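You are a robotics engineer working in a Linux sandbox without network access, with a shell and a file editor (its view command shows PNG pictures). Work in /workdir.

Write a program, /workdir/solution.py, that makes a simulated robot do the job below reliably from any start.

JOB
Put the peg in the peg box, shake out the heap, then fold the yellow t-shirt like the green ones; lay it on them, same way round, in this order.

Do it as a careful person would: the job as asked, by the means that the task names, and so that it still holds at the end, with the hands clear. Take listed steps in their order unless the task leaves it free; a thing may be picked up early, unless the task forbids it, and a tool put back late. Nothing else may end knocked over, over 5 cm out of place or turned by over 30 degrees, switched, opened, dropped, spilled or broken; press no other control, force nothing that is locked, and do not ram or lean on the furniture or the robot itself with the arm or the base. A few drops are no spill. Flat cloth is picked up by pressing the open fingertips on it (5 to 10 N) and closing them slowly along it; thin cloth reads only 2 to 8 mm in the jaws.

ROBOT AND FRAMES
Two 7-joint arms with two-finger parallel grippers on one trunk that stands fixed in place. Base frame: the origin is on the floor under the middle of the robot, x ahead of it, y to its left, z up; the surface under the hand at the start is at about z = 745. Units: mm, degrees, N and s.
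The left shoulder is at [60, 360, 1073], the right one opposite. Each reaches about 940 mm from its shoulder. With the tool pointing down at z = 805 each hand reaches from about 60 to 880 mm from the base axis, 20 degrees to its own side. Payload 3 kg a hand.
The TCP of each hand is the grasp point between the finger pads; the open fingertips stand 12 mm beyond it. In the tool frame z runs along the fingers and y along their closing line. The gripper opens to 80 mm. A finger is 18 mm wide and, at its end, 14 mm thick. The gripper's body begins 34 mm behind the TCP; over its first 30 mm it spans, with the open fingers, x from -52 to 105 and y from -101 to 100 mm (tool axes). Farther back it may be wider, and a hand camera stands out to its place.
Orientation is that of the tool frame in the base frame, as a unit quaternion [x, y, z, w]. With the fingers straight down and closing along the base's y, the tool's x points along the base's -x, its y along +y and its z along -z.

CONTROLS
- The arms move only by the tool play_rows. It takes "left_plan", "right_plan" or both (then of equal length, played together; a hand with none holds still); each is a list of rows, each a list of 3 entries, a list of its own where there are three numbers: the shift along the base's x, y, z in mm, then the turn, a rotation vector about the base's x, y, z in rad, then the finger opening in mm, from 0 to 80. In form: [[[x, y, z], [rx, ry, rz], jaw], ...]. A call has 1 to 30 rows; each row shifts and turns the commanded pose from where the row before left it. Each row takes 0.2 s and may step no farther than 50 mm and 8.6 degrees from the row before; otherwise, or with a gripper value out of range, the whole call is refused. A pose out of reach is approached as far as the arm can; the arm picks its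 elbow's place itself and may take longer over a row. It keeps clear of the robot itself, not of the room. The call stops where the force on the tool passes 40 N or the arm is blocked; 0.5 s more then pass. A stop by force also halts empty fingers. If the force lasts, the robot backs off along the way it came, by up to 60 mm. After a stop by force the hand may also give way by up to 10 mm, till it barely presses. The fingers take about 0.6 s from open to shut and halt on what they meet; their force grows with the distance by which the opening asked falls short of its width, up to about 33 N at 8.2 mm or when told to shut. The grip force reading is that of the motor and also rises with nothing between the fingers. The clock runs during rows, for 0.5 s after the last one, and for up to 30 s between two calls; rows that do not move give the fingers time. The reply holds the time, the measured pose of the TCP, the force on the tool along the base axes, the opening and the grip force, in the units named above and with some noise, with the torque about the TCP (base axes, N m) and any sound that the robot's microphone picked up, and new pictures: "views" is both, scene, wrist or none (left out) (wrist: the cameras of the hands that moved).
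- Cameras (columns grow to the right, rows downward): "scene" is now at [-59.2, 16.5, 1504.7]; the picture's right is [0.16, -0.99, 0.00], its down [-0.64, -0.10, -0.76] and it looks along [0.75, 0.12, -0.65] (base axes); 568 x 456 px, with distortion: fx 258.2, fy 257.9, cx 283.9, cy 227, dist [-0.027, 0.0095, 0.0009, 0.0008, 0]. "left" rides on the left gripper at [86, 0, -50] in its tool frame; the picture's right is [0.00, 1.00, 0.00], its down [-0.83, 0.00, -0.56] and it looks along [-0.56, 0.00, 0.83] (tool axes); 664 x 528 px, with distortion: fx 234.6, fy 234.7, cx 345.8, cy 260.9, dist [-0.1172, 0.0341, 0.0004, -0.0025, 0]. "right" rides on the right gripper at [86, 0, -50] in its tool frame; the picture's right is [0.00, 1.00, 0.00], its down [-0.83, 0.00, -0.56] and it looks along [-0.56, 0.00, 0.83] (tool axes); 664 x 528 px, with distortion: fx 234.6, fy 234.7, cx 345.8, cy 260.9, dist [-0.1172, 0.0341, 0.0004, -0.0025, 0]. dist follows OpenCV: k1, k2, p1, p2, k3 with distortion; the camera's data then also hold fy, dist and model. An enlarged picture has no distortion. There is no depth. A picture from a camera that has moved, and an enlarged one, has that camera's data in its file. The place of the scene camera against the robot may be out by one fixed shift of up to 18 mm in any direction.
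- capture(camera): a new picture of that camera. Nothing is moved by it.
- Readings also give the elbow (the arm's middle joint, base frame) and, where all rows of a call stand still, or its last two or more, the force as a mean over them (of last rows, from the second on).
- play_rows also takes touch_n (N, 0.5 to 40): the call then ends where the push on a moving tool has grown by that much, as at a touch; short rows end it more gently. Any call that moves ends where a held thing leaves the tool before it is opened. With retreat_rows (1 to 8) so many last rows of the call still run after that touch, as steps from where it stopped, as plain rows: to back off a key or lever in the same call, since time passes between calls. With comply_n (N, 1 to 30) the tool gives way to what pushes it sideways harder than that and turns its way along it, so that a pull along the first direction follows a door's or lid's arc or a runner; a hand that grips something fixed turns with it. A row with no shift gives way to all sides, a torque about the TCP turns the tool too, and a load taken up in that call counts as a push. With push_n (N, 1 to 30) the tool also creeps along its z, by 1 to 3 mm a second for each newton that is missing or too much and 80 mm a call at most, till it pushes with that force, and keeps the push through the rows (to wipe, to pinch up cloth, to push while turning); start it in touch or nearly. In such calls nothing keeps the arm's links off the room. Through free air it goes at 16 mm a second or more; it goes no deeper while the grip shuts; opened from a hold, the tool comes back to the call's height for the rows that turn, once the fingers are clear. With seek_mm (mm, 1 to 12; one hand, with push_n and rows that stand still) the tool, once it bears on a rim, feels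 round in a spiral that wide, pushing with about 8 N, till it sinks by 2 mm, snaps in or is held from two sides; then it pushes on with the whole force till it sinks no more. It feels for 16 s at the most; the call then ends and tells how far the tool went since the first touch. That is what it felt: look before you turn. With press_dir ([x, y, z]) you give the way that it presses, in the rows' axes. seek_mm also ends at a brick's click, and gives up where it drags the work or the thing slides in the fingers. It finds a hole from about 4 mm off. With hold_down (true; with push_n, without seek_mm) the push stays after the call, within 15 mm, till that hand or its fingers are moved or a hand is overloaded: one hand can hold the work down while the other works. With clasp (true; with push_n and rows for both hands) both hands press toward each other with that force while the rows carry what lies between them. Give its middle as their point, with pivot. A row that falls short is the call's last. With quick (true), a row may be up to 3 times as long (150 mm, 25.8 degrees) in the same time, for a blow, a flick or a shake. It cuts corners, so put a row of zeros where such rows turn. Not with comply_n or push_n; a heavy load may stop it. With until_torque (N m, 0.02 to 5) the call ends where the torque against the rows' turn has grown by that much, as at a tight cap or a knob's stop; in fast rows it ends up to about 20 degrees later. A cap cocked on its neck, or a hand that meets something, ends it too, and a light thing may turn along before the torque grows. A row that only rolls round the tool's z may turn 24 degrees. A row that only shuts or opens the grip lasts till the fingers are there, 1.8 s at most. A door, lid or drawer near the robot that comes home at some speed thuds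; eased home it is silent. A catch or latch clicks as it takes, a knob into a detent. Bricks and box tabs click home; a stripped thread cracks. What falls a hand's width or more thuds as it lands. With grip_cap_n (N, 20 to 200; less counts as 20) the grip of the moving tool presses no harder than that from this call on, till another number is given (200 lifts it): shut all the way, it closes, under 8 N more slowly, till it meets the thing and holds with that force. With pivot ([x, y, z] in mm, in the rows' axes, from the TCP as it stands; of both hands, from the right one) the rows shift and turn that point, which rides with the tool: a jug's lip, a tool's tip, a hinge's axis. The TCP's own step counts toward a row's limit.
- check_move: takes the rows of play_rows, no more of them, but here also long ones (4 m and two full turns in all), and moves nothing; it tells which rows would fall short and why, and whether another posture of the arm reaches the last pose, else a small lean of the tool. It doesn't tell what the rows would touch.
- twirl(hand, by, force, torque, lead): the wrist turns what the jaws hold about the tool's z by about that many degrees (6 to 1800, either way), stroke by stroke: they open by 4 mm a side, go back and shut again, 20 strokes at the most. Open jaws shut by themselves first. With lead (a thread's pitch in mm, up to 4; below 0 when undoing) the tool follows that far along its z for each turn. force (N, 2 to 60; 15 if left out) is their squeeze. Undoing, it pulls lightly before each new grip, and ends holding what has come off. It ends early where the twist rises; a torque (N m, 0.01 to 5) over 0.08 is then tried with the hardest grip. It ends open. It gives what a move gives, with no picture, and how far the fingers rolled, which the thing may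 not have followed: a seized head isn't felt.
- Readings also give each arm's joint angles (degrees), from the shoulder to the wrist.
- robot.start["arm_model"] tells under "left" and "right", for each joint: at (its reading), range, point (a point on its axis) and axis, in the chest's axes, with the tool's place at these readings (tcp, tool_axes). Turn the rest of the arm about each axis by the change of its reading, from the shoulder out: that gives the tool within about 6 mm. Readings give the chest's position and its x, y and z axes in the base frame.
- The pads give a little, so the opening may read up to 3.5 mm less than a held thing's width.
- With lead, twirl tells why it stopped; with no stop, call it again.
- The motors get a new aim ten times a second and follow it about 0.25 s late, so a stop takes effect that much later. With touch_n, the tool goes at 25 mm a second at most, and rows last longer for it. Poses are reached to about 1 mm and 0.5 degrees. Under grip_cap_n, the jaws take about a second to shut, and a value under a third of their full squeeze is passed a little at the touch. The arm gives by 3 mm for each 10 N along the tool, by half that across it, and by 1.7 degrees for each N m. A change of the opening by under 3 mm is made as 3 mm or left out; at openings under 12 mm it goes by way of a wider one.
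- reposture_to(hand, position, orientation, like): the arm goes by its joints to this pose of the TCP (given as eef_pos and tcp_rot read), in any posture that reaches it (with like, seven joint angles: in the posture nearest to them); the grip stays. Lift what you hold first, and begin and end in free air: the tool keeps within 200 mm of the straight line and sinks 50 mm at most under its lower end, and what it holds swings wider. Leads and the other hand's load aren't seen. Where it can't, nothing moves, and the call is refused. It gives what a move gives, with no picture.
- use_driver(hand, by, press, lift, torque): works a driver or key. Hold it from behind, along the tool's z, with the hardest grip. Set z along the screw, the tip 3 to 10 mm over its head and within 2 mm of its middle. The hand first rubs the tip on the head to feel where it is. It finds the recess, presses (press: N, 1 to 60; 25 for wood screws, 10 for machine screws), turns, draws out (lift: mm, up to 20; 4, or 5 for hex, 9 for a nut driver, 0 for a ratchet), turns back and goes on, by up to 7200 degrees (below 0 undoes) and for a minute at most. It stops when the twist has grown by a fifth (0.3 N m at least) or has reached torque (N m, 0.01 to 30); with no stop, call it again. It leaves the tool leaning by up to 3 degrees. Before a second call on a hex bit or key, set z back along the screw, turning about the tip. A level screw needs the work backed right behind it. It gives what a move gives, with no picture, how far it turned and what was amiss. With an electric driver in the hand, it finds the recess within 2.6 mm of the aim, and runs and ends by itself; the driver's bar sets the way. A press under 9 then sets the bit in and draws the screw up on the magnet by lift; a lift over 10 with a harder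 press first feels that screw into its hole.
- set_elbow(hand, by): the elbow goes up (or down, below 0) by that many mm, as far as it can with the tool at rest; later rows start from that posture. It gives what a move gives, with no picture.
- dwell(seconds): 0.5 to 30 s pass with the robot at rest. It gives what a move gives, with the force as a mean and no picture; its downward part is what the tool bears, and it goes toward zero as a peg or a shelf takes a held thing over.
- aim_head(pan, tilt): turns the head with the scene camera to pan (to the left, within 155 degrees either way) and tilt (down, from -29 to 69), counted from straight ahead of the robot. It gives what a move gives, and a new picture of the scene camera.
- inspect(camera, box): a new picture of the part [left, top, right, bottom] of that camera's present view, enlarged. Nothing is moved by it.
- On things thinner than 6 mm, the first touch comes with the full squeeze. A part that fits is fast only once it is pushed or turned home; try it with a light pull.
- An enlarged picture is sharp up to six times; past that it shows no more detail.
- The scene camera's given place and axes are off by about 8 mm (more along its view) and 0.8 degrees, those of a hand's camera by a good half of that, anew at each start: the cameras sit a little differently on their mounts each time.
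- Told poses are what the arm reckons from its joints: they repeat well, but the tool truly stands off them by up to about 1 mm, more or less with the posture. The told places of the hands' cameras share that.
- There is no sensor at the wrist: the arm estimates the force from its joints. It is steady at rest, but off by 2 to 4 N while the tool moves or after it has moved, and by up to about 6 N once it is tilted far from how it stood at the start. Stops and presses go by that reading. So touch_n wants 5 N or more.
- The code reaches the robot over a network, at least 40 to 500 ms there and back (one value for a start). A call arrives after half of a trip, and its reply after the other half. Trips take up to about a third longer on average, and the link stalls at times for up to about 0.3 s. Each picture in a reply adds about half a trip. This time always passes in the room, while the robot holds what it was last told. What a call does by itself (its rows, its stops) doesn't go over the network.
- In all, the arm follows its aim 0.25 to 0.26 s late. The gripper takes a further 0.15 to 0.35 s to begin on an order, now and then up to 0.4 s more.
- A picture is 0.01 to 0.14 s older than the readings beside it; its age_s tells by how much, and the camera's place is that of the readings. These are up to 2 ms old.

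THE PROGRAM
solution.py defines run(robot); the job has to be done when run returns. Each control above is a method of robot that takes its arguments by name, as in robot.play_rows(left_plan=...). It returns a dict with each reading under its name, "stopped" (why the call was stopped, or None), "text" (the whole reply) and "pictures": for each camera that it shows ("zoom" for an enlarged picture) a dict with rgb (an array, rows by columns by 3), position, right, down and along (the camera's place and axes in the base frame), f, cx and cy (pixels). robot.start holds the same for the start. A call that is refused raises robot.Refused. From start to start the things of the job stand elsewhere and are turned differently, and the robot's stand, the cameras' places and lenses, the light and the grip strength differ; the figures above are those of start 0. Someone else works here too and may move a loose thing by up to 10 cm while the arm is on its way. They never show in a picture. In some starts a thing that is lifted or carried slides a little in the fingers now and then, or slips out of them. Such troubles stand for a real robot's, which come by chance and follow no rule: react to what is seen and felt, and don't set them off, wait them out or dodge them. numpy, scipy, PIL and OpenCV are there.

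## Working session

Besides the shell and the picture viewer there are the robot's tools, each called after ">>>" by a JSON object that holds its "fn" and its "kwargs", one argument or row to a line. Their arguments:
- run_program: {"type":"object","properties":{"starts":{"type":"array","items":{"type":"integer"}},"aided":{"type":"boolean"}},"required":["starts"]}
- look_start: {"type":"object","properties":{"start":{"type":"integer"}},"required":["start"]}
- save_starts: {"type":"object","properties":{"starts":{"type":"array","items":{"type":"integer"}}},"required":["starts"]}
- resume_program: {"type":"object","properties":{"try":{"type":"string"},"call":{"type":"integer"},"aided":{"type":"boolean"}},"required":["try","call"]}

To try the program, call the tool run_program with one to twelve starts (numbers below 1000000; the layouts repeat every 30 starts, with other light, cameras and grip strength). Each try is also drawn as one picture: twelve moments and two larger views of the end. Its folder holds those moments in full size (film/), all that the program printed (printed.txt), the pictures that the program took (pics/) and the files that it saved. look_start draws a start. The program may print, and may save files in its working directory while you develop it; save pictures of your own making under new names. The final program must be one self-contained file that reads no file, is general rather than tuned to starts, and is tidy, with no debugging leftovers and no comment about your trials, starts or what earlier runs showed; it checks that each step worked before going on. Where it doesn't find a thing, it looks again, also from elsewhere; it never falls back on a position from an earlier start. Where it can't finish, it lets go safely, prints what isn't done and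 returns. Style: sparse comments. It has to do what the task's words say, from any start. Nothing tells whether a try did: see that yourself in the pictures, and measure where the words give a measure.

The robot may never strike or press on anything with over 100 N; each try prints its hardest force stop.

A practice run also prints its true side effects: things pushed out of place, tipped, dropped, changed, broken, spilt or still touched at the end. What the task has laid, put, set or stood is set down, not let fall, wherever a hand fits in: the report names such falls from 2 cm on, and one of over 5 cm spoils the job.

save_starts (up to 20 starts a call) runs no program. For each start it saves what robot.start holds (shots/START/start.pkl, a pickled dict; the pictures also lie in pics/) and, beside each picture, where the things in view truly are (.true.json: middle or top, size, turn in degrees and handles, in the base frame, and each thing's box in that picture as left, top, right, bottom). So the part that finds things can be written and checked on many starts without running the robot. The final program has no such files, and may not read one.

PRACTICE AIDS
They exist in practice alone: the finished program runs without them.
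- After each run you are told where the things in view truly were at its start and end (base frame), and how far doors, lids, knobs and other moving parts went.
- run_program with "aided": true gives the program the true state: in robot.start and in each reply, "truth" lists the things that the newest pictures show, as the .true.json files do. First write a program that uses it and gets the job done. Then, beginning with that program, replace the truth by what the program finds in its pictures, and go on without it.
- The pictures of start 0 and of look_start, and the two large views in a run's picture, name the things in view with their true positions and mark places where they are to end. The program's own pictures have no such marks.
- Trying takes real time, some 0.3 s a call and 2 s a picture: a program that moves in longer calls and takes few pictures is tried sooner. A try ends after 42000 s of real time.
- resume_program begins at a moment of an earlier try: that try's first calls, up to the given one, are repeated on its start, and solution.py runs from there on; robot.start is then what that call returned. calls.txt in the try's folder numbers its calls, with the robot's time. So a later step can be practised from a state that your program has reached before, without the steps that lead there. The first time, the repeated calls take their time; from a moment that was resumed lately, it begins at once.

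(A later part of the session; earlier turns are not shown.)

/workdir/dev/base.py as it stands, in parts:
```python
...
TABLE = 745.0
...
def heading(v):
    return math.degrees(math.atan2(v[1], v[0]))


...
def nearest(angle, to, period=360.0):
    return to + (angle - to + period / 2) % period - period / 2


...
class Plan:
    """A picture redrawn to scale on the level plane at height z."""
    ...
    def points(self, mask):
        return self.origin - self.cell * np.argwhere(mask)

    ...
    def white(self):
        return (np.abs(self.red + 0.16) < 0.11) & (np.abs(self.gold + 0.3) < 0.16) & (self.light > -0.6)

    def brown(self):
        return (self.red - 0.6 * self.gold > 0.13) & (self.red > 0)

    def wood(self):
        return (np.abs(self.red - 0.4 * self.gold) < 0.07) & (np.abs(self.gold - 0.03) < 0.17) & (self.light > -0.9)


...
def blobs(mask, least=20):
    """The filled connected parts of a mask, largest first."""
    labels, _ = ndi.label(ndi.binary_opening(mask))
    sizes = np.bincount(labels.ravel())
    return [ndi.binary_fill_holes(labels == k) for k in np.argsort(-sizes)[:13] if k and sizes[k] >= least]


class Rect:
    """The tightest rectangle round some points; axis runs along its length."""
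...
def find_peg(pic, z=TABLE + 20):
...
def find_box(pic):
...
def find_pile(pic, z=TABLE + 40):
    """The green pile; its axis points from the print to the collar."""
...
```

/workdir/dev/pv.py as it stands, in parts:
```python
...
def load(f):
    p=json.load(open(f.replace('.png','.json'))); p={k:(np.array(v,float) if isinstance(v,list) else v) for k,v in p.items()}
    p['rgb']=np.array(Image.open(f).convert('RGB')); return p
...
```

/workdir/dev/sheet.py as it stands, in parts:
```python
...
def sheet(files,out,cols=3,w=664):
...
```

```bash
cd /workdir; cat dev/p2_vision.py; cat dev/dbg.py; cat dev/e3.py
```

```text
def project(pic, pts):
    d = np.asarray(pts, float) - pic["position"]
    z = np.maximum(d @ pic["along"], 1e-3)
    x, y = np.clip(d @ pic["right"] / z, -5, 5), np.clip(d @ pic["down"] / z, -5, 5)
    k1, k2, p1, p2, k3 = pic.get("dist", np.zeros(5))
    r2 = x * x + y * y
    s = 1 + r2 * (k1 + r2 * (k2 + r2 * k3))
    u = x * s + 2 * p1 * x * y + p2 * (r2 + 2 * x * x)
    v = y * s + p1 * (r2 + 2 * y * y) + 2 * p2 * x * y
    return np.stack([pic["cx"] + pic["f"] * u, pic["cy"] + pic.get("fy", pic["f"]) * v], -1)


class Plan:
    """A picture redrawn to scale on the level plane at height z."""

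    def __init__(self, pic, z=TABLE, cell=2.0, about=(640, 0), half=(480, 820), place=None):
        self.pic, self.z, self.cell, self.origin = pic, z, cell, np.add(about, half).astype(float)
        grid = self.origin - cell * np.moveaxis(np.indices([int(2 * h / cell) for h in half]), 0, -1)
        world = place(grid) if place else np.dstack([grid, np.full(grid.shape[:2], z)])
        uv = project(pic, world).astype(np.float32)
        self.rgb = cv2.remap(pic["rgb"], uv[..., 0], uv[..., 1], cv2.INTER_LINEAR)
        self.seen = ((uv > 0) & (uv < np.subtract(pic["rgb"].shape[1::-1], 1))).all(-1)
        smooth = cv2.GaussianBlur(self.rgb.astype(np.float32), (0, 0), 0.8)
        r, g, b = np.moveaxis(np.log(smooth + 6), -1, 0)
        wood_rg, wood_gb, wood_b = wood_colour(pic["rgb"])
        # Colours are taken relative to the table's; a clipped red channel says nothing about hue.
        self.red, self.gold, self.light = r - g - wood_rg, g - b - wood_gb, b - wood_b
        self.red[(smooth[..., 0] > 245) & (self.red < 0) & (self.gold > -0.15)] = 0

    def points(self, mask):
        return self.origin - self.cell * np.argwhere(mask)

    def sample(self, image, pts):
        at = np.moveaxis((self.origin - pts) / self.cell, -1, 0)
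        return ndi.map_coordinates(np.asarray(image, np.float32), at, order=1, mode="nearest")

    def yellow(self):
        return self.gold - 1.5 * np.maximum(np.abs(self.red + 0.03) - 0.03, 0) > 0.2

    def blue(self):
        return (self.gold < -0.55) & (self.red < -0.4)

    def green(self):
        return (self.red < -0.48) & (self.gold > -0.3)

    def white(self):
        return (np.abs(self.red + 0.16) < 0.11) & (np.abs(self.gold + 0.3) < 0.16) & (self.light > -0.6)

    def brown(self):
        return (self.red - 0.6 * self.gold > 0.13) & (self.red > 0)

    def wood(self):
        return (np.abs(self.red - 0.4 * self.gold) < 0.07) & (np.abs(self.gold - 0.03) < 0.17) & (self.light > -0.9)


def wood_colour(rgb):
    px = cv2.resize(rgb, None, fx=0.25, fy=0.25, interpolation=cv2.INTER_AREA).reshape(-1, 3).astype(float)
    r, g, b = np.log(px + 6).T
    wood = (np.abs(r - g - 0.22) < 0.16) & (np.abs(g - b - 0.4) < 0.18) & (g - b > r - g) & (px[:, 0] < 250) & (px[:, 1] > 60)
    if wood.sum() < 50:
        return 0.2, 0.37, 4.7
    return np.median((r - g)[wood]), np.median((g - b)[wood]), np.median(b[wood])


def blobs(mask, least=20):
    """The filled connected parts of a mask, largest first."""
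    labels, _ = ndi.label(ndi.binary_opening(mask))
    sizes = np.bincount(labels.ravel())
    return [ndi.binary_fill_holes(labels == k) for k in np.argsort(-sizes)[:13] if k and sizes[k] >= least]


class Rect:
    """The tightest rectangle round some points; axis runs along its length."""

    def __init__(self, pts, cell):
        centre, (a, b), angle = cv2.minAreaRect(pts.astype(np.float32))
        self.pts, self.centre = pts, np.array(centre)
        self.length, self.width = max(a, b) + cell, min(a, b) + cell
        self.axis = toward(angle if a >= b else angle + 90)
        self.fill = len(pts) * cell ** 2 / (self.length * self.width)


def find_peg(pic, z=TABLE + 20):
    plan = Plan(pic, z)
    for blob in blobs(ndi.binary_closing(plan.blue()), 60):
        peg = Rect(plan.points(blob), plan.cell)
        if 45 < peg.length < 120 and peg.width < 55:
            peg.axis = np.linalg.eigh(np.cov(peg.pts.T))[1][:, 1]
            return peg
    return None


def find_box(pic):
    plan = Plan(pic, TABLE + 52)
    for blob in blobs(ndi.binary_closing(plan.white()), 600):
        box = Rect(plan.points(blob), plan.cell)
        if not (85 < box.length < 175 and 60 < box.width < 150 and box.fill > 0.78):
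            continue
        ring = ndi.binary_dilation(blob, iterations=8) & ~ndi.binary_dilation(blob, iterations=2)
        if (plan.wood() | plan.brown())[ring].mean() > 0.6 and plan.brown()[blob].mean() < 0.04:
            return box
    return None


def find_pile(pic, z=TABLE + 40):
    """The green pile; its axis points from the print to the collar."""
    plan = Plan(pic, z)
    for blob in blobs(plan.green(), 3000)[:1]:
        hull = np.zeros(blob.shape, np.uint8)
        cv2.fillConvexPoly(hull, cv2.convexHull(np.argwhere(blob)[:, ::-1].astype(np.int32)), 1)
        pile = Rect(plan.points(hull > 0), plan.cell)
        pile.whole = plan.seen[ndi.binary_dilation(hull, iterations=4)].all() and pile.fill > 0.88
        marks = blobs(ndi.binary_erosion(hull, iterations=6) & plan.white() & ~blob | blob & plan.white(), 150)
        pile.mark = plan.points(marks[0]).mean(0) if marks else None
        if marks and (pile.centre - pile.mark) @ pile.axis < 0:
            pile.axis = -pile.axis
        return pile
    return None


class Cloth:
    """The yellow shirt's outline in one picture."""

    def __init__(self, plan):
        self.plan = plan
        yellow = plan.yellow()
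        parts = blobs(yellow, 400)
        self.mask = parts[0] if parts else np.zeros_like(yellow)
        if parts:
            # The print belongs to the shirt, also where it runs over an edge.
            reach = int(40 / plan.cell)
            near = ndi.distance_transform_edt(~self.mask) < reach
            inner = ndi.distance_transform_edt(near) > reach
            self.mask = blobs(ndi.binary_closing(yellow | self.mask | inner & ~plan.wood() & (plan.gold < 0.02)))[0]
        self.pts = plan.points(self.mask)
        self.area = len(self.pts) * plan.cell ** 2
        inside, outside = ndi.distance_transform_edt(self.mask), ndi.distance_transform_edt(~self.mask)
        self.field = ndi.gaussian_filter(np.where(self.mask, inside - 0.5, 0.5 - outside), 0.7) * plan.cell

    def depth(self, pts):
        """How far inside the outline the points lie; negative outside."""
        return self.plan.sample(self.field, np.atleast_2d(pts))

    def outline(self):
        line = max(cv2.findContours(self.mask.astype(np.uint8), cv2.RETR_EXTERNAL, cv2.CHAIN_APPROX_NONE)[0], key=len)
        return self.plan.origin - self.plan.cell * line[:, 0, ::-1]

    def tip(self, score):
        """The point that scores highest, and the direction into the cloth from there."""
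        p = self.pts[np.argsort(score)[-5:]].mean(0)
        return p, unit(self.pts[np.linalg.norm(self.pts - p, axis=1) < 50].mean(0) - p)


class Frame:
    """Shirt coordinates on the table: u across, v from the hem toward the collar."""

    def __init__(self, origin, angle):
        self.origin, self.angle = np.asarray(origin, float), angle
        self.v, self.u = toward(angle), toward(angle - 90)

    def at(self, u, v):
        return self.origin + np.multiply.outer(u, self.u) + np.multiply.outer(v, self.v)

    def local(self, pts):
        return (pts - self.origin) @ self.u, (pts - self.origin) @ self.v


def top_edge(u):
    """The shirt's upper edge, below the line through the tips of its collar."""
    return np.interp(np.abs(u), [0, 25, 45, 61, 140, 230], [-13, -11, -6, 0, -40, -92])


def find_collar(cloth):
    """The frame in which collar and shoulders fit the outline best, and the misfit in mm."""
    u = np.r_[np.linspace(-150, -80, 6), np.linspace(-70, 70, 21), np.linspace(80, 150, 6)]
    v = top_edge(u)

    def misfit(x):
        frame = Frame(x[:2], x[2])
        body = np.minimum(cloth.depth(frame.at(u[6:-6:4], v[6:-6:4] - 45)) - 15, 0)
        return np.r_[cloth.depth(frame.at(u, v)), 0.3 * body]

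    line = cloth.outline()
    seeds = []
    for k in range(0, len(line), 4):
        chord = line[(k + 28) % len(line)] - line[(k - 28) % len(line)]
        for angle in (heading(chord) + 90, heading(chord) - 90):
            x = np.r_[line[k] + 13 * toward(angle), angle]
            seeds.append((np.mean(misfit(x) ** 2), k, x))
    fits = [least_squares(misfit, x, diff_step=None, x_scale=[1, 1, 0.5], max_nfev=20) for _, _, x in sorted(seeds, key=lambda s: s[0])[:10]]
    best = min(fits, key=lambda f: f.cost)
    return Frame(best.x[:2], best.x[2]), math.sqrt(2 * best.cost / len(u))


def viewpoint(hand, xy, height, yaw):
    """The pose that puts the hand's camera that high over xy, with its clear field centred there."""
    pose = np.array([0, 0, 0, yaw, *(-17 * toward(yaw))], float)
    pose[:3] = np.array([xy[0], xy[1], TABLE + height]) - rotation(pose).apply([86, 0, -50])
    back = unit(SHOULDER[hand][:2] - pose[:2])
    while stretch_of(hand, pose) > 690:
        pose[:2] += back * height * 0.0175
        pose[4:] -= back
    return pose


import time
T0 = time.time()
def truth(rep, name):
    return [t for t in rep.get("truth", []) if t["name"] == name]

class Spy:
    def __init__(self, robot):
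        self._r = robot; self.start = robot.start; self.Refused = robot.Refused; self.n = 0
        self.shirt = (truth(robot.start, "yellow t-shirt") or [None])[0]
    def __getattr__(self, name):
        def call(**kw):
            self.n += 1
            rep = getattr(self._r, name)(**kw)
            hs = [h for h in HANDS if h + "_plan" in kw]
            s = f"#{self.n} +{time.time()-T0:.0f} t={rep.get('t')} {name} " + " ".join(f"{k}={v}" for k, v in kw.items() if "plan" not in k)
            if hs: s += f" rows={len(kw[hs[0]+'_plan'])}"
            for h in hs:
                s += f" | {h[0]} {rep[h+'_eef_pos']} o={rep[h+'_opening']} F={rep[h+'_wrist_force']} q={[int(v) for v in rep[h+'_joint angles']]}"
            if rep.get("stopped"): s += f" STOPPED {rep['stopped']}"
            extra = [l for l in rep["text"].split("\n") if not l.startswith(("t:", "left_", "right_", "chest", "head pan", "left joints", "right joints", "pictures"))]
            if extra and name not in ("capture", "inspect"): s += f" TEXT {extra}"
            t = truth(rep, "yellow t-shirt")
            if t:
                self.shirt = t[0]
                s += "\n      T " + str([[int(v) for v in p] for p in t[0]["own_corners"] + [t[0]["neck"]]]) + " " + str({k: v for k, v in t[0].items() if k not in ("name", "own_corners", "neck", "corners", "centre", "box")})
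            print(s, flush=True)
            return rep
        return call


def pinch(A, spots, opening=40, slow=False, z=TABLE):
    up = {h: A.pose(h) for h in spots}
    for h in up: up[h][2] = max(up[h][2], z + 70)
    jaw = {h: opening for h in spots}
    P = lambda dz: {h: pose_at(h, xy, z + TIP + dz, yaw) for h, (xy, yaw) in spots.items()}
    A.move({**up, "jaw": jaw}, P(70), {**P(12), "speed": 30})
    rows = [[[0, 0, -8], STILL, opening], [STILL, STILL, opening], [STILL, STILL, opening]]
    if slow:
        rows += [[[0.3 * (-1) ** k, 0, 0], STILL, opening * (5 - k) / 6] for k in range(6)]
    rows += [[STILL, STILL, 0]]
    A.play({h: rows for h in spots}, push_n=7, views="wrist")
    A.jaw.update({h: 0 for h in spots})

def shake(poses, amp=70, n=2):
    low = {h: p - [0, 0, amp, 0, 0, 0] for h, p in poses.items()}
    return [{**low, "speed": 140}, {**poses, "speed": 140}] * n

def snap(R):
    R.inspect(camera="scene", box=[150, 60, 510, 400])
    return np.array(R.shirt["own_corners"] + [R.shirt["neck"]])

def tip_of(pts, score):
    p = pts[np.argsort(score)[-5:]].mean(0)
    near = pts[np.linalg.norm(pts - p, axis=1) < 50]
    return p, unit(near.mean(0) - p)

def drag(A, R, h, Y0, low=880):
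    o = OTHER[h]
    if h == "right":
        a, b = np.array([580, Y0 - 80]), np.array([480, Y0 - 560])
    else:
        a, b = np.array([740, max(Y0 - 380, -170)]), np.array([320, Y0 - 120])
    yaw = -90 * SIDE[h] if h == "right" else -45
    top = {h: pose_at(h, a, 1290, yaw)}
    p = A.pose(h); p[2] += 150
    away = pose_at(o, (480, 430 * SIDE[o] + min(0, a[1]) * (o == "right")), 1100, -90 * SIDE[o])
    first = {h: pose_at(h, p[:2], p[2], p[3])}
    if A.jaw[o] == 0:
        A.move(first, {"jaw": {o: 80}}, {**top, o: away}, *shake(top))
    else:
        A.move(first, {**top, o: away}, *shake(top))
    snap(R)
    m = a + (b - a) * 0.3
    r = A.move({h: pose_at(h, b, low, yaw), "speed": 60}, {o: viewpoint(o, m + [0, 60 * SIDE[o]], 400, -90 * SIDE[o])}, views="both")
    plan = Plan(r["pictures"][o], TABLE + 4)
    pts = plan.points(largest(plan.yellow()))
    p, v = tip_of(pts, pts @ unit(a - b))
    print("tip", p, v)
    return p, v

def hang(A, R, Y0, d, x, test):
    yc = max(Y0 - 300, -260)
    P = lambda d, z=1200: {h: pose_at(h, (x, yc + SIDE[h] * d / 2), z, -90 * SIDE[h]) for h in HANDS}
    up = {h: A.pose(h) for h in HANDS}
    for h in up: up[h][2] = max(up[h][2], 860)
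    A.move(up, P(d), {"wait": 1})
    if test:
        A.move(P(530), speed=10, touch_n=6)
    d = dist(A.pose("left")[:3], A.pose("right")[:3]) - (20 if test else 0)
    A.move(P(d), *shake(P(d)))
    snap(R)
    return d, yc

def lay(A, R, d, yc, x0, x1, z0=1100):
    P = lambda x, z: {h: pose_at(h, (x, yc + SIDE[h] * d / 2), z, -90 * SIDE[h]) for h in HANDS}
    A.move(P(x0, z0), {**P(x1, 790), "speed": 60}, {**P(x1, 763), "speed": 30})
    return snap(R)

def release(A, R, hands, c, jaw=40):
    up = {h: A.pose(h) + [0, 0, 70, 0, 0, 0] for h in hands}
    A.move({"jaw": {h: jaw for h in hands}}, {**up, "speed": 40}, {"right": viewpoint("right", c, 480, 0), "left": pose_at("left", (520, 380), 1050, -45), "jaw": {"right": 80}}, views="both")
    return np.array(R.shirt["own_corners"] + [R.shirt["neck"]])

def arc(A, ends, n=6, rise=0.42):
    st = {h: A.pose(h) for h in ends}
    steps = []
    for t in np.linspace(0, math.pi, n + 1)[1:]:
        s = {"speed": 48}
        for h, e in ends.items():
            f = (1 - math.cos(t)) / 2
            s[h] = pose_at(h, st[h][:2] + (e - st[h][:2]) * f, st[h][2] + 10 * f + math.sin(t) * rise * dist(e, st[h][:2]), st[h][3])
        steps.append(s)
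    return steps

def run(robot):
    R = Spy(robot); A = Arms(R)
    heap = R.shirt; c = np.array(heap["centre"]); C = np.array(heap["own_corners"])
    mode = {(773,-251):"F1",(765,-211):"F2",(729,-288):"F3",(746,-299):"F4",(713,-329):"F5",
            (844,-253):"Gtop",(779,-361):"Gtop",(810,-370):"Gtop",(673,-548):"Gtop",(798,-275):"Gdeep",(781,-380):"Gdeep",(771,-351):"Gedge"}[(int(c[0]), int(c[1]))]
    Y0 = truth(robot.start, "small board")[0]["centre"][1] - 120
    print("MODE", mode, Y0)
    if mode[0] == "G":
        if mode == "Gedge":
            v = unit((c - C[3])[:2]); pinch(A, {"right": (C[3][:2] + 4 * v, heading(v))})
        else:
            z, o = (815, 50) if mode == "Gtop" else (785, 60)
            A.move({"right": pose_at("right", c, 900, 45), "jaw": {"right": o}}, {"right": pose_at("right", c, z, 45), "speed": 40}, {"jaw": {"right": 0}}, views="wrist")
        p, v = drag(A, R, "right", Y0, 800)
        pinch(A, {"left": (p + 14 * v, nearest(heading(v), -90))})
        p, v = drag(A, R, "left", Y0)
        pinch(A, {"right": (p + 14 * v, nearest(heading(v), 70))})
        for k in range(2):
            d, yc = hang(A, R, Y0, 400, 700, True)
            if k == 1: break
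            lay(A, R, d, yc, 700, 330)
            pic = R.inspect(camera="scene", box=[150, 160, 510, 400])["pictures"]["zoom"]
            plan = Plan(pic, TABLE + 4); pts = plan.points(largest(plan.yellow()))
            p, v = tip_of(pts, pts[:, 0])
            h = "left" if p[1] > yc else "right"
            r = A.move({"jaw": {h: 50}}, {h: A.pose(h) + [0, 0, 70, 0, 0, 0]}, {h: viewpoint(h, p + [-80, SIDE[h] * 40], 400, -90 * SIDE[h]), "jaw": {h: 80}}, views="wrist")
            plan = Plan(r["pictures"][h], TABLE + 4); pts = plan.points(largest(plan.yellow()))
            p, v = tip_of(pts, np.where(pts[:, 0] > 450, np.linalg.norm(pts - A.pose(OTHER[h])[:2], axis=1), 0))
            print("tip", h, p, v)
            yaw = nearest(heading(v), -90 * SIDE[h])
            pinch(A, {h: (p + 14 * v, np.clip(yaw, -190, 190))})
        return
    v = unit((c - C[2])[:2])
    pinch(A, {"right": (C[2][:2] + 12 * v, nearest(heading(v), 70))}, slow=mode in ("F1", "F2"))
    drag(A, R, "right", Y0)
    C = np.array(R.shirt["own_corners"])
    v = unit(A.pose("right")[:2] - C[3][:2])
    pinch(A, {"left": (C[3][:2] + 14 * v, nearest(heading(v), -90))}, slow=mode in ("F1", "F2"))
    x0, x1 = (720, 340) if mode in ("F1", "F3", "F5") else (330, 700)
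    d, yc = hang(A, R, Y0, 420, 600, True)
    C = lay(A, R, d, yc, x0, x1)
    mid = C[:4, :2].mean(0)
    if mode != "F5":
        C = release(A, R, HANDS, mid)
    hem = dict(zip(HANDS, sorted(C[:2, :2], key=lambda p: -p[1])))
    slv = dict(zip(HANDS, sorted(C[2:4, :2], key=lambda p: -p[1])))
    u = unit(hem["left"] - hem["right"]); o = (hem["left"] + hem["right"]) / 2
    w = np.array([u[1], -u[0]]); w *= np.sign(w @ (mid - o))
    W = dist(hem["left"], hem["right"])
    print("W", W, "span", dist(slv["left"], slv["right"]), "neck", (C[4, :2] - o) @ w)
    yaw = heading(u) - 90
    mirror = lambda p, s: p - 2 * ((p - o) @ u - s * 92) * u
    if mode == "F3":
        pinch(A, {h: (hem[h] - SIDE[h] * 14 * u + 8 * w, yaw - 90 * SIDE[h]) for h in HANDS})
        d, yc = hang(A, R, Y0, W - 28, 700, False)
        lay(A, R, d, yc, 760, 310, 1160)
        release(A, R, HANDS, mid)
    elif mode in ("F1", "F5"):
        for h in HANDS:
            s = SIDE[h]
            if mode == "F1":
                pinch(A, {h: (slv[h] - 35 * w - s * 22 * u, yaw)})
            steps = arc(A, {h: mirror(A.pose(h)[:2], s)})
            back = steps[-1][h] + [0, 0, 70, 0, 0, 0]
            A.move(*steps, {"jaw": {h: 40}}, {h: back, "speed": 40}, {h: back + [0, s * 330, 60, 0, 0, 0]})
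            C = snap(R)
        hem = dict(zip(HANDS, sorted(C[:2, :2], key=lambda p: -p[1])))
        for h in HANDS:
            s = SIDE[h]
            pinch(A, {h: (hem[h] + 25 * w - s * 6 * u, yaw)})
            steps = arc(A, {h: mirror(A.pose(h)[:2], s)})
            back = steps[-1][h] + [0, 0, 70, 0, 0, 0]
            A.move(*steps, {"jaw": {h: 40}}, {h: back, "speed": 40}, {h: back + [0, s * 250, 60, 0, 0, 0]})
            snap(R)
        release(A, R, HANDS, mid)
    else:
        for h in HANDS:
            s = SIDE[h]
            a, b = sorted([slv[h] - 35 * w - s * 22 * u, hem[h] + 25 * w - s * 6 * u], key=lambda p: p[0])
            pre = {OTHER[h]: pose_at(OTHER[h], a - [0, s * 250], 900, yaw), h: pose_at(h, b, 900, yaw)}
            A.move(pre)
            pinch(A, {OTHER[h]: (a, yaw), h: (b, yaw)}, slow=mode == "F2")
            A.move(*arc(A, {g: mirror(A.pose(g)[:2], s) for g in HANDS}), views="both")
            up = {g: A.pose(g) + [0, 0, 70, 0, 0, 0] for g in HANDS}
            A.move({"jaw": {g: 40 for g in HANDS}}, {**up, "speed": 40}, {g: up[g] + [0, SIDE[g] * 250, 100, 0, 0, 0] for g in HANDS})
            snap(R)
        release(A, R, HANDS, mid)
```

```bash
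cd /workdir; cat dev/mock.py dev/sheet.py dev/pv.py dev/t4.py; ls runs; ls runs/006_start2 runs/006_start2/pics; ls shots/0 shots/0/pics; cat shots/0/pics/000_scene.true.json
```

```text
"""Smoke test: static pictures, ideal arms."""
import sys, pickle, json, importlib.util, numpy as np, copy
from scipy.spatial.transform import Rotation as Rot
class Refused(Exception): pass
class Mock:
    Refused=Refused
    def __init__(s,k,M):
        s.M=M; s.start=pickle.load(open(f'/workdir/shots/{k}/start.pkl','rb')); T={}
        for c in ['scene','left','right']:
            for t in json.load(open(f'/workdir/shots/{k}/pics/000_{c}.true.json'))['things']: T.setdefault(t['name'],t)
        s.start['truth']=list(T.values()); s.s=dict(s.start); s.s['pictures']=dict(s.s['pictures'],zoom=s.s['pictures']['scene']); s.s['text']=''
    def play_rows(s,quick=False,views=None,**kw):
        for h in('left','right'):
            P=kw.get(h+'_plan')
            if P is None: continue
            assert 1<=len(P)<=30; json.dumps(P)
            p=np.array(s.s[h+'_eef_pos']); q=Rot.from_quat(s.s[h+'_tcp_rot'])
            for d,w,j in P:
                assert np.linalg.norm(d)<=(150 if quick else 50) and np.degrees(np.linalg.norm(w))<=(25.8 if quick else 8.6) and 0<=j<=80,(d,w,j)
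                assert not(quick and 'push_n' in kw)
                p=p+d; q=Rot.from_rotvec(w)*q
            s.s[h+'_eef_pos']=p.round(1).tolist(); s.s[h+'_tcp_rot']=q.as_quat().tolist(); s.s[h+'_opening']=max(j,4); n=len(P)
        s.s['t']=round(s.s['t']+n*.2+.8,1)
        return dict(s.s)
    def capture(s,**k): return dict(s.s)
    inspect=aim_head=capture
if __name__=='__main__':
    spec=importlib.util.spec_from_file_location('sol','/workdir/solution.py'); M=importlib.util.module_from_spec(spec); spec.loader.exec_module(M)
    for k in sys.argv[1:]:
        m=Mock(int(k),M); M.run(m); print('END',k,m.s['t'])
import sys
from PIL import Image, ImageDraw
def sheet(files,out,cols=3,w=664):
    ims=[]
    for f in files:
        im=Image.open(f).convert('RGB') if isinstance(f,str) else Image.fromarray(f[1])
        im=im.resize((w,int(im.height*w/im.width)),Image.LANCZOS)
        ImageDraw.Draw(im).text((3,3),(f.replace('runs/','').replace('/pics','') if isinstance(f,str) else f[0]),fill=(255,0,255))
        ims.append(im)
    h=max(i.height for i in ims); rows=(len(ims)+cols-1)//cols
    S=Image.new('RGB',(cols*w,rows*h))
    for k,i in enumerate(ims): S.paste(i,((k%cols)*w,(k//cols)*h))
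    S.save(out)
if __name__=='__main__':
    sheet(sys.argv[4:],sys.argv[1],int(sys.argv[2]),int(sys.argv[3]))
import sys,json,glob; sys.path.insert(0,'/workdir/dev')
import numpy as np, cv2
from PIL import Image
from sheet import sheet
from base import project
def load(f):
    p=json.load(open(f.replace('.png','.json'))); p={k:(np.array(v,float) if isinstance(v,list) else v) for k,v in p.items()}
    p['rgb']=np.array(Image.open(f).convert('RGB')); return p
def top(f,xs=(220,880),ys=(-420,300),z=749,cell=1.0,grid=100):
    p=load(f) if isinstance(f,str) else f
    x,y=np.meshgrid(np.arange(xs[1],xs[0],-cell),np.arange(ys[1],ys[0],-cell),indexing='ij')
    uv=project(p,np.stack([x,y,x*0+z],-1)).astype(np.float32)
    im=cv2.remap(p['rgb'],uv[...,0],uv[...,1],cv2.INTER_CUBIC)
    for gx in range(0,1200,grid):
        for gy in range(-900,900,grid):
            cv2.drawMarker(im,(int((ys[1]-gy)/cell),int((xs[1]-gx)/cell)),(0,0,255),cv2.MARKER_CROSS,5)
        cv2.putText(im,str(gx),(0,int((xs[1]-gx)/cell)),0,.4,(0,0,255))
    for gy in range(-900,900,grid): cv2.putText(im,str(gy),(int((ys[1]-gy)/cell)-10,im.shape[0]-3),0,.4,(0,0,255))
    return (f.replace('runs/','').replace('/pics','') if isinstance(f,str) else '',im)
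import sys; sys.path.insert(0,'dev')
from base import *
from pv import *
import pickle,time
np.set_printoptions(precision=0,suppress=True)
ims=[]
fs=['runs/006_start%s.png'%f for f in ('2/pics/025_right','3/pics/025_right','9/pics/025_right','7/pics/027_left','4/pics/025_right','14/pics/018_right','8/pics/018_right','14/pics/035_right','2/pics/012_right','9/pics/012_right','7/pics/007_left','3/pics/005_left')]
for f in fs:
    t=time.time(); c=Cloth(Plan(load(f),749)); t1=time.time()-t; fr,e=find_collar(c); 
    uu=np.array([0,15,25,35,45,55,61,70,90,110,140,170,200,220])
    print(f[9:],round(e,1),fr.origin,round(fr.angle),round(t1,2),round(time.time()-t,2), *( [c.depth(fr.at(s*uu,top_edge(uu))) for s in (1,-1)] if e<3.5 else []))
    im=c.plan.rgb.copy(); im[c.mask&~ndi.binary_erosion(c.mask)]=(255,0,0)
    u=np.linspace(-230,230,100); P=((c.plan.origin-fr.at(u,top_edge(u)))/2).round().astype(int).clip(0,[479,819]); im[P[:,0],P[:,1]]=(0,0,255)
    ims.append((f,im[150:450,260:700]))
sheet(ims,'out/a.png',4,480)
002_start1
004_start1
005_start1
005_start12
005_start14
006_start0
006_start1
006_start12
006_start14
006_start16
006_start2
006_start3
006_start4
006_start6
006_start7
006_start8
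006_start9
runs/006_start2:
calls.txt
film
film.png
pics
printed.txt
solution.py

runs/006_start2/pics:
000_left.json
000_left.png
000_right.json
000_right.png
000_scene.json
000_scene.png
001_right.json
001_right.png
004_zoom.json
004_zoom.png
005_left.json
005_left.png
005_right.json
005_right.png
005_scene.json
005_scene.png
007_left.json
007_left.png
010_zoom.json
010_zoom.png
012_left.json
012_left.png
012_right.json
012_right.png
012_scene.json
012_scene.png
014_right.json
014_right.png
020_zoom.json
020_zoom.png
023_zoom.json
023_zoom.png
024_zoom.json
024_zoom.png
025_right.json
025_right.png
028_right.json
028_right.png
034_zoom.json
034_zoom.png
shots/0:
pics
start.pkl

shots/0/pics:
000_left.json
000_left.png
000_left.true.json
000_right.json
000_right.png
000_right.true.json
000_scene.json
000_scene.png
000_scene.true.json
{"time_s": 0.0, "things": [{"name": "peg", "centre": [657.0, 488.0, 763.0], "size": [76.0, 21.0, 16.0], "yaw": 9.0, "tilt": 0, "foot_top_z": [755.0, 771.0], "box": [200, 233, 208, 248]}, {"name": "peg pot", "top": [685.0, 367.0, 759.0], "size": [109.0, 79.0], "yaw": -90.0}, {"name": "yellow t-shirt", "centre": [844.0, -253.0, 777.0], "corners": [[765.0, -172.0, 749.0], [851.0, -380.0, 753.0], [924.0, -327.0, 747.0], [809.0, -136.0, 748.0]], "top_z": 856.0, "own_corners": [[767.0, -232.0, 746.0], [839.0, -248.0, 746.0], [859.0, -363.0, 746.0], [817.0, -163.0, 746.0]], "lies_open": 0.2, "neck": [916.0, -302.0, 750.0], "box": [353, 212, 409, 247]}, {"name": "peg box", "centre": [685.0, 367.0, 777.0], "size": [115.0, 85.0, 45.0], "yaw": -90.0, "tilt": 0, "foot_top_z": [755.0, 800.0], "box": [217, 225, 249, 248]}, {"name": "small board", "centre": [685.0, 415.0, 750.0], "size": [230.0, 130.0, 10.0], "yaw": -90.0, "tilt": 0, "foot_top_z": [745.0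, 755.0], "box": [191, 227, 253, 254]}, {"name": "folded green t-shirt", "centre": [444.0, 469.0, 776.0], "size": [189.0, 229.0, 21.0], "yaw": -80.0, "tilt": 0, "foot_top_z": [766.0, 787.0], "box": [152, 256, 215, 306]}, {"name": "folded green t-shirt", "centre": [455.0, 481.0, 755.0], "size": [189.0, 229.0, 21.0], "yaw": -82.0, "tilt": 0, "foot_top_z": [743.0, 767.0], "box": [152, 263, 216, 309]}]}
```

View /workdir/start0/pics/000_scene.png

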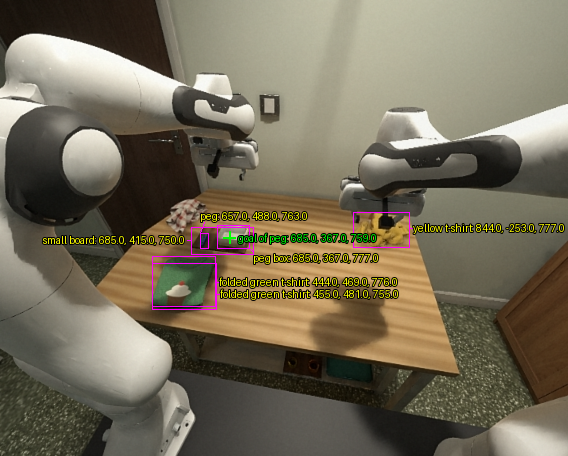

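```bash
cd /workdir; cat dev/p1_arms.py dev/p2_vision.py > dev/base.py; cat > dev/t5.py <<'EOF'
import sys; sys.path.insert(0,'dev')
from base import *
from pv import *
import pickle,time
np.set_printoptions(precision=0,suppress=True)
for k in range(30):
    S=pickle.load(open(f'shots/{k}/start.pkl','rb')); T={}
    for c in ['scene','left','right']:
        for t in json.load(open(f'shots/{k}/pics/000_{c}.true.json'))['things']: T.setdefault(t['name'],t)
    out=f'{k:2d} '
    for cam in ('left','scene'):
        pic=S['pictures'][cam]; t=time.time()
        pg,bx,pl=find_peg(pic),find_box(pic),find_pile(pic)
        f=lambda r,t,per,off=0: 'None'.ljust(24) if r is None else (f"{r.centre-np.array(t['centre'][:2])} {nearest(heading(r.axis)-t['yaw']-off,0,per):.0f} {r.length:.0f}x{r.width:.0f}").ljust(24)
        out+=f"| {f(pg,T['peg'],180)} {f(bx,T['peg box'],180)} {f(pl,T['folded green t-shirt'],360,90)} {pl.whole if pl else ''} "
    print(out, round(time.time()-t,2))
EOF
python3 dev/t5.py
```

```text
 0 | [-1. -5.] -1 68x23       None                     [43. -1.] 80 186x148     False | [ -4. -19.] 1 56x20      None                     [-11. -23.] 0 213x178    True  0.57
 1 | [-8.  0.] 1 72x22        None                     [49. -7.] 91 182x118     False | [  4. -12.] -2 68x26     None                     [-13. -14.] -1 218x189   True  0.67Traceback (most recent call last):
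  File "/workdir/dev/t5.py", line 15, in <module>
    out+=f"| {f(pg,T['peg'],180)} {f(bx,T['peg box'],180)} {f(pl,T['folded green t-shirt'],360,90)} {pl.whole if pl else ''} "
                                                                 ~^^^^^^^^^^^^^^^^^^^^^^^^
KeyError: 'folded green t-shirt'
```

```bash
cd /workdir; python3 - <<'EOF'
import json,collections
N=collections.Counter()
for k in range(30):
    T={}
    for c in ['scene','left','right']:
        for t in json.load(open(f'shots/{k}/pics/000_{c}.true.json'))['things']: T.setdefault(t['name'],t)
    N.update(T.keys())
print(N)
EOF
```

```text
Counter({'peg': 30, 'peg pot': 30, 'yellow t-shirt': 30, 'peg box': 30, 'small board': 30, 'folded green t-shirt': 29, 'red-checked towel': 8})
```

```bash
cd /workdir; sed -i "s/if r is None else/if r is None or t is None else/; s/T\['folded green t-shirt'\]/T.get('folded green t-shirt')/" dev/t5.py; python3 dev/t5.py
```

```text
 0 | [-1. -5.] -1 68x23       None                     [43. -1.] 80 186x148     False | [ -4. -19.] 1 56x20      None                     [-11. -23.] 0 213x178    True  0.55
 1 | [-8.  0.] 1 72x22        None                     [49. -7.] 91 182x118     False | [  4. -12.] -2 68x26     None                     [-13. -14.] -1 218x189   True  0.64
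 2 | [-12.   3.] -1 62x18     None                     None                      | [-11. -23.] -3 60x21     [-21. -23.] 0 130x118    None                     True  0.59
 3 | [-6.  7.] 0 73x25        None                     [20.  2.] 92 177x169     False | [ 9. 17.] 2 71x26        None                     [-8. 13.] -2 221x188     True  0.7
 4 | [12. -7.] -1 76x24       [  2. -12.] -0 139x106   [  7. -10.] -2 210x180   True | [2. 8.] 1 68x22          [-12.   3.] -0 145x118   [-9.  1.] -2 210x182     True  0.73
 5 | [-1. -4.] 0 71x22        [-16.  -3.] 0 118x112    [60. -1.] 86 174x106     False | [41. 10.] 3 71x21        [25.  7.] 0 126x126      [16.  9.] -1 223x181     True  0.62
 6 | [5. 7.] -0 74x24         None                     [19.  6.] 87 184x175     False | [9. 8.] -3 70x24         [-2.  3.] 2 155x110      [-8.  3.] -1 218x181     True  0.54
 7 | [-2.  5.] 1 71x22        None                     None                      | [-20. -18.] 2 64x24      [-31. -19.] 1 150x103    [-25. -21.] 0 208x172    True  0.61
 8 | [-3. -8.] 1 68x21        None                     [71. -2.] 82 176x100     False | [16. -4.] 1 72x24        None                     [ 0. -7.] -2 220x183     True  0.64
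 9 | [-8. -9.] 1 72x27        [-18.  -6.] 0 120x116    [-10.  -9.] 2 208x174    True | [9. 0.] -1 70x24         None                     [-9. -3.] 2 222x178      True  0.66
10 | [-3.  5.] -1 68x20       None                     [28.  5.] 82 186x150     False | [1. 5.] 0 57x15          None                     [-18.  -2.] -2 215x178   True  0.54
11 | [-3. -2.] -2 73x23       None                     [60.  2.] 86 178x100     False | [ 8. 30.] 4 58x16        [ 4. 27.] 0 134x124      [-2. 24.] -2 213x181     True  0.61
12 | [ 0. -3.] -1 72x26       None                     [ 5. -4.] -0 209x178     False | [51. 16.] -1 71x31       [37.  8.] 0 136x130      [25.  6.] -1 222x192     True  0.52
13 | [-6.  2.] -2 68x21       [-15.  -3.] -0 134x90    [41. -4.] 94 178x130     False | [-10.  -4.] -2 69x26     [-23.  -8.] -0 156x93    [-21.  -9.] -0 215x185   True  0.61
14 | [-4.  1.] 1 74x29        [-9.  1.] 0 122x110      [-8.  0.] -2 216x180     True | [-19.   2.] 2 68x26      [-25.   1.] 0 134x114    [-29.  -5.] -2 210x178   True  0.53
15 | [-9. -1.] 1 73x28        None                     [19. -8.] -90 180x163    False | [  8. -16.] 2 67x29      [  0. -18.] 4 134x124    [ -7. -25.] -0 214x184   True  0.67
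16 | [-5.  4.] -0 73x24       None                     [48. -1.] 94 184x124     False | [-0. 11.] 1 64x22        [-8.  7.] 0 130x124      [-8.  7.] -2 212x185     True  0.63
17 | [ 2. -3.] 5 66x22        [-2.  0.] -1 127x107     [4. 2.] -1 206x180       False | [12. 26.] 10 64x25       [12. 26.] 0 139x120      [ 0. 21.] -1 218x182     True  0.62
18 | [ 1. -8.] 0 63x19        None                     [46. -1.] 84 178x136     False | [-3.  7.] -0 54x17       None                     [-11.   8.] -2 218x186   True  0.67
19 | [-5.  5.] 1 75x27        None                     [18. -2.] 93 186x170     False | [-10.  -6.] 2 69x26      [-18.  -8.] 0 132x120    [-23.  -9.] -1 215x183   True  0.61
20 | [-12.   6.] 0 67x21      [-13.   5.] 1 123x110    [-9.  5.] -1 211x182     False | [25. -6.] 1 58x17        [19. -4.] 1 123x121      [17. -4.] -2 215x176     True  0.61
21 | [-8. -6.] -1 74x27       [-8. -2.] 0 120x108      [30.  2.] 86 178x156     False | [-3. -2.] 1 72x21        None                     [-4.  2.] -4 216x182     True  0.67
22 | [2. 4.] 8 66x19          None                     [9. 5.] -2 200x180       False | [30.  7.] 7 60x24        [21.  0.] -0 144x129     [13.  4.] -2 222x185     True  0.69
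23 | [-1. -2.] -0 65x21       [-6. -1.] -1 127x92      [64.  5.] 85 174x104     False | [-4.  2.] -3 66x25       [-20.   0.] 1 151x112    [-18.   2.] -1 213x177   True  0.62
24 | [-3. -5.] 0 73x22        None                     None                      | [ 8. -8.] 1 70x31        [  0. -10.] 0 124x120    [ -9. -10.] -1 218x180   True  0.61
25 | [16. 13.] -0 80x22       [5. 6.] 0 128x122        [-2.  7.] -1 219x187     True | [18.  3.] -0 63x16       None                     [-3. -5.] 2 218x174      True  0.6
26 | [-6.  1.] 10 72x28       [-13.   4.] -1 122x118   [-7.  3.] 0 211x180      True | [ -6. -24.] 10 64x23     [ -9. -18.] -86 134x124  [-10. -23.] 1 208x174    True  0.6
27 | [ 1. -4.] -2 72x25       None                     [36. -2.] 86 176x152     False | [32.  4.] -4 70x32       [20.  0.] -88 138x128    [9. 6.] -2 222x181       True  0.6
28 | [-1. -5.] 1 60x18        [-7.  4.] 0 120x110      None                      | [-12. -14.] 9 66x26      [-18.  -8.] 0 124x120    [-15. -15.] -1 212x183   True  0.59
29 | [ 1. -3.] 3 69x22        [-1. -4.] 1 124x105      None                      | [ 9. -3.] 11 66x24       [ -4. -10.] 88 125x120   [-3. -1.] -2 215x174     True  0.63
```

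```bash
cd /workdir; python3 dev/sheet.py out/a.png 3 600 shots/{0,1,2,21,17,26}/pics/000_left.png
```

```text
(no output)
```

View /workdir/out/a.png

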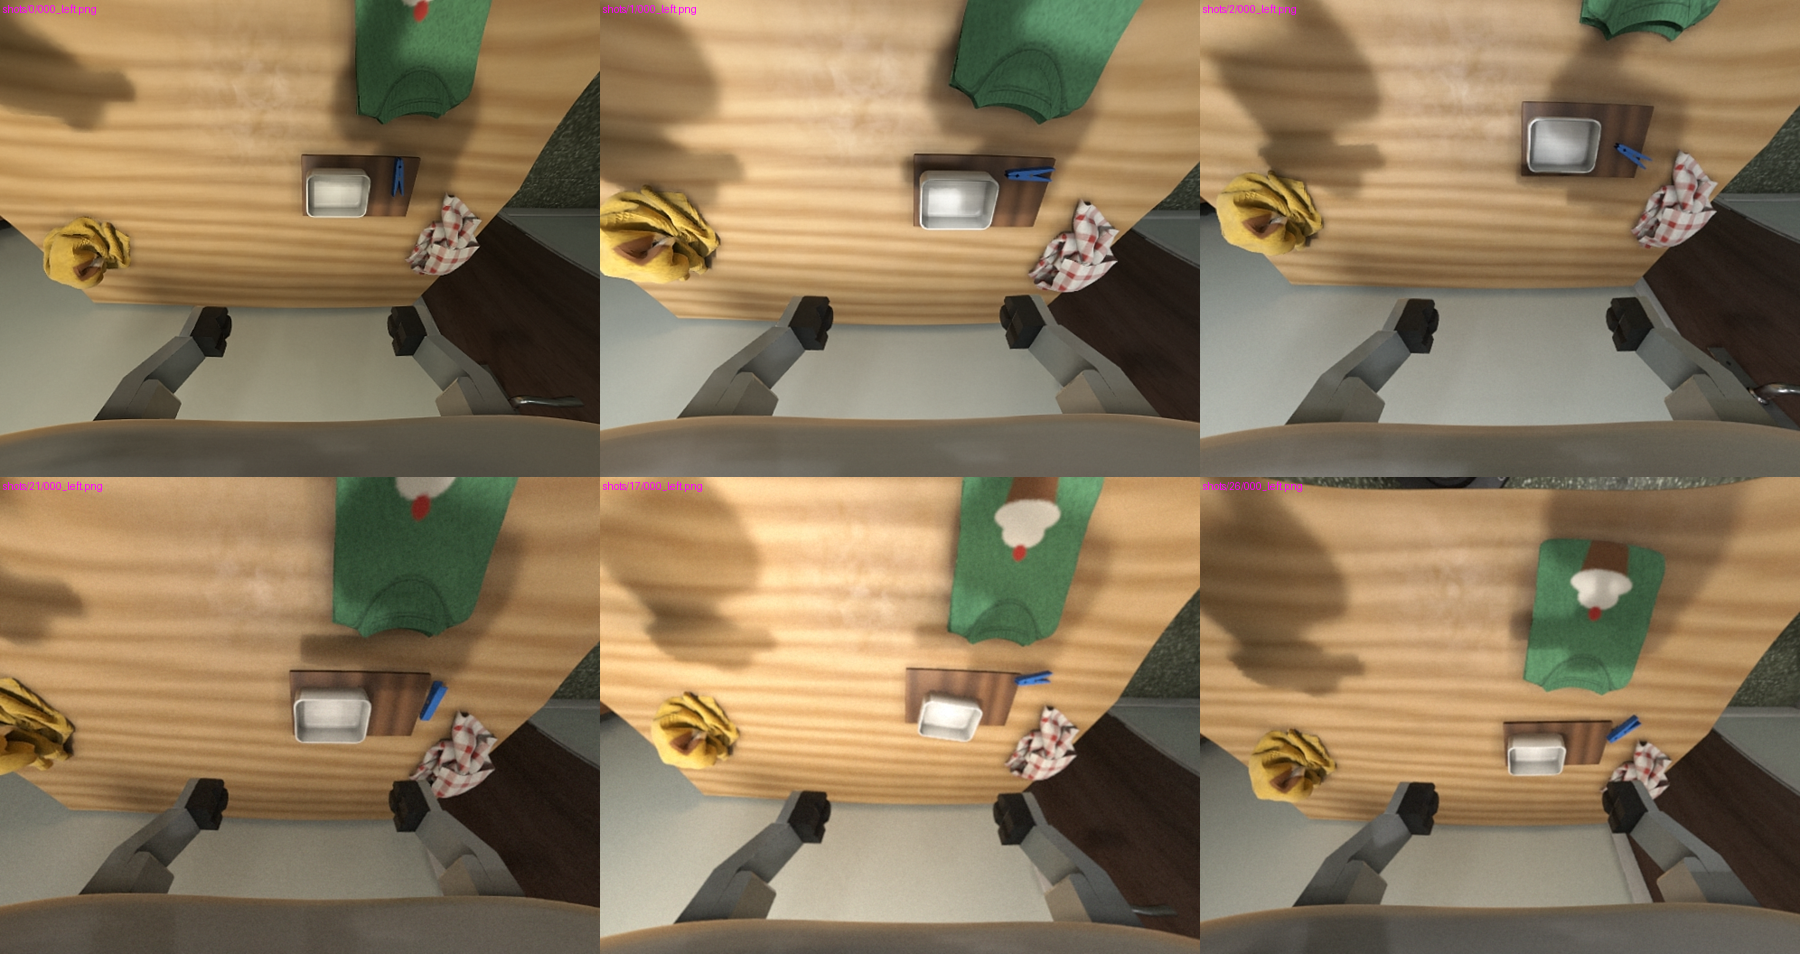

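```bash
cd /workdir; cat > dev/t6.py <<'EOF'
import sys; sys.path.insert(0,'dev')
from base import *
from pv import *
import pickle,time
np.set_printoptions(precision=2,suppress=True)
ims=[]
for k in range(30):
    S=pickle.load(open(f'shots/{k}/start.pkl','rb')); T={}
    for c in ['scene','left','right']:
        for t in json.load(open(f'shots/{k}/pics/000_{c}.true.json'))['things']: T.setdefault(t['name'],t)
    c=T['peg box']['centre']
    plan=Plan(S['pictures']['left'],TABLE+52,about=c[:2],half=(120,140))
    m=ndi.binary_closing(plan.white()); b=blobs(m)[0]
    box=Rect(plan.points(b),2); ring = ndi.binary_dilation(b, iterations=8) & ~ndi.binary_dilation(b, iterations=2)
    s=np.s_[48:72,52:88]
    print(k,round(box.length),round(box.width),round(box.fill,2),round((plan.wood() | plan.brown())[ring].mean(),2),round(plan.brown()[b].mean(),2),np.percentile(plan.red[s],[5,50,95]),np.percentile(plan.gold[s],[5,50,95]),np.percentile(plan.light[s],[5,50,95]),T['peg box']['yaw'], np.median(plan.red[ring]).round(2))
    im=plan.rgb.copy(); im[b&~ndi.binary_erosion(b)]=(255,0,0); ims.append((str(k),im))
sheet(ims,'out/a.png',8,220)
EOF
python3 dev/t6.py
```

```text
0 118 98 0.95 0.54 0.0 [-0.2  -0.19 -0.18] [-0.31 -0.3  -0.29] [0.35 0.65 0.75] -90.0 0.02
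1 120 98 0.94 0.5 0.0 [-0.19 -0.19 -0.17] [-0.31 -0.29 -0.27] [0.28 0.5  0.78] -90.0 0.02
2 126 104 0.84 0.5 0.0 [-0.21 -0.2  -0.19] [-0.32 -0.31 -0.29] [0.08 0.58 0.73] -90.0 0.02
3 120 102 0.92 0.59 0.0 [-0.19 -0.19 -0.18] [-0.3  -0.3  -0.28] [0.23 0.59 0.74] -90.0 0.02
4 139 106 0.88 0.63 0.0 [-0.19 -0.18 -0.18] [-0.33 -0.29 -0.27] [0.38 0.59 0.72] -18.0 0.03
5 116 112 0.83 0.6 0.0 [-0.2  -0.19 -0.19] [-0.3  -0.3  -0.28] [0.23 0.61 0.71] -90.0 -0.02
6 138 99 0.9 0.45 0.0 [-0.19 -0.19 -0.19] [-0.31 -0.3  -0.29] [0.48 0.7  0.85] -14.0 0.03
7 131 99 0.91 0.53 0.0 [-0.19 -0.18 -0.17] [-0.3  -0.28 -0.24] [0.09 0.45 0.69] 171.0 0.03
8 118 97 0.92 0.56 0.0 [-0.19 -0.19 -0.17] [-0.3  -0.29 -0.25] [-0.08  0.53  0.66] -85.0 0.01
9 118 114 0.93 0.67 0.0 [-0.19 -0.19 -0.18] [-0.3  -0.28 -0.28] [0.33 0.53 0.75] -90.0 0.01
10 121 107 0.91 0.49 0.0 [-0.19 -0.19 -0.18] [-0.3  -0.29 -0.28] [0.3  0.55 0.73] 84.0 0.04
11 120 102 0.92 0.54 0.0 [-0.19 -0.19 -0.19] [-0.31 -0.3  -0.28] [0.33 0.69 0.79] -90.0 -0.01
12 120 102 0.93 0.54 0.0 [-0.19 -0.18 -0.18] [-0.29 -0.28 -0.27] [0.33 0.62 0.72] -90.0 0.03
13 134 90 0.91 0.66 0.0 [-0.18 -0.18 -0.17] [-0.29 -0.27 -0.24] [0.03 0.5  0.63] -164.0 0.03
14 120 108 0.95 0.62 0.0 [-0.2  -0.19 -0.18] [-0.3  -0.29 -0.28] [0.33 0.64 0.78] -90.0 0.02
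15 118 103 0.91 0.57 0.0 [-0.19 -0.19 -0.18] [-0.29 -0.28 -0.27] [0.19 0.44 0.65] -94.0 0.03
16 120 98 0.93 0.58 0.0 [-0.19 -0.19 -0.18] [-0.3  -0.3  -0.28] [0.28 0.62 0.72] -90.0 0.01
17 127 107 0.9 0.77 0.0 [-0.23 -0.2  -0.18] [-0.37 -0.32 -0.3 ] [0.41 0.73 0.83] -99.0 0.02
18 120 102 0.95 0.58 0.0 [-0.2  -0.19 -0.18] [-0.38 -0.31 -0.28] [0.34 0.68 0.79] -90.0 0.02
19 122 102 0.94 0.55 0.0 [-0.19 -0.19 -0.18] [-0.32 -0.3  -0.28] [0.33 0.7  0.82] -90.0 0.01
20 123 110 0.91 0.64 0.0 [-0.19 -0.19 -0.19] [-0.3  -0.29 -0.28] [0.33 0.54 0.77] -93.0 0.01
21 120 106 0.93 0.66 0.0 [-0.19 -0.19 -0.18] [-0.3  -0.3  -0.28] [0.22 0.57 0.73] -90.0 0.03
22 127 110 0.9 0.55 0.0 [-0.2  -0.19 -0.19] [-0.3  -0.29 -0.28] [0.34 0.6  0.75] 80.0 0.04
23 127 92 0.91 0.63 0.0 [-0.2  -0.19 -0.19] [-0.3  -0.3  -0.28] [0.44 0.66 0.82] -15.0 0.01
24 118 114 0.8 0.57 0.0 [-0.19 -0.19 -0.18] [-0.3  -0.3  -0.27] [0.19 0.61 0.73] -90.0 -0.01
25 126 120 0.93 0.73 0.0 [-0.19 -0.19 -0.18] [-0.31 -0.3  -0.28] [0.27 0.65 0.78] -90.0 0.01
26 122 118 0.91 0.7 0.0 [-0.2  -0.19 -0.18] [-0.3  -0.29 -0.28] [0.33 0.53 0.75] -89.0 0.03
27 120 104 0.91 0.56 0.0 [-0.19 -0.19 -0.18] [-0.3  -0.3  -0.27] [0.29 0.64 0.74] -87.0 0.02
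28 120 112 0.88 0.68 0.0 [-0.2  -0.19 -0.19] [-0.3  -0.3  -0.29] [0.31 0.66 0.75] -90.0 -0.02
29 125 105 0.89 0.69 0.0 [-0.19 -0.18 -0.17] [-0.3  -0.27 -0.24] [-0.2   0.23  0.57] 119.0 0.02
```

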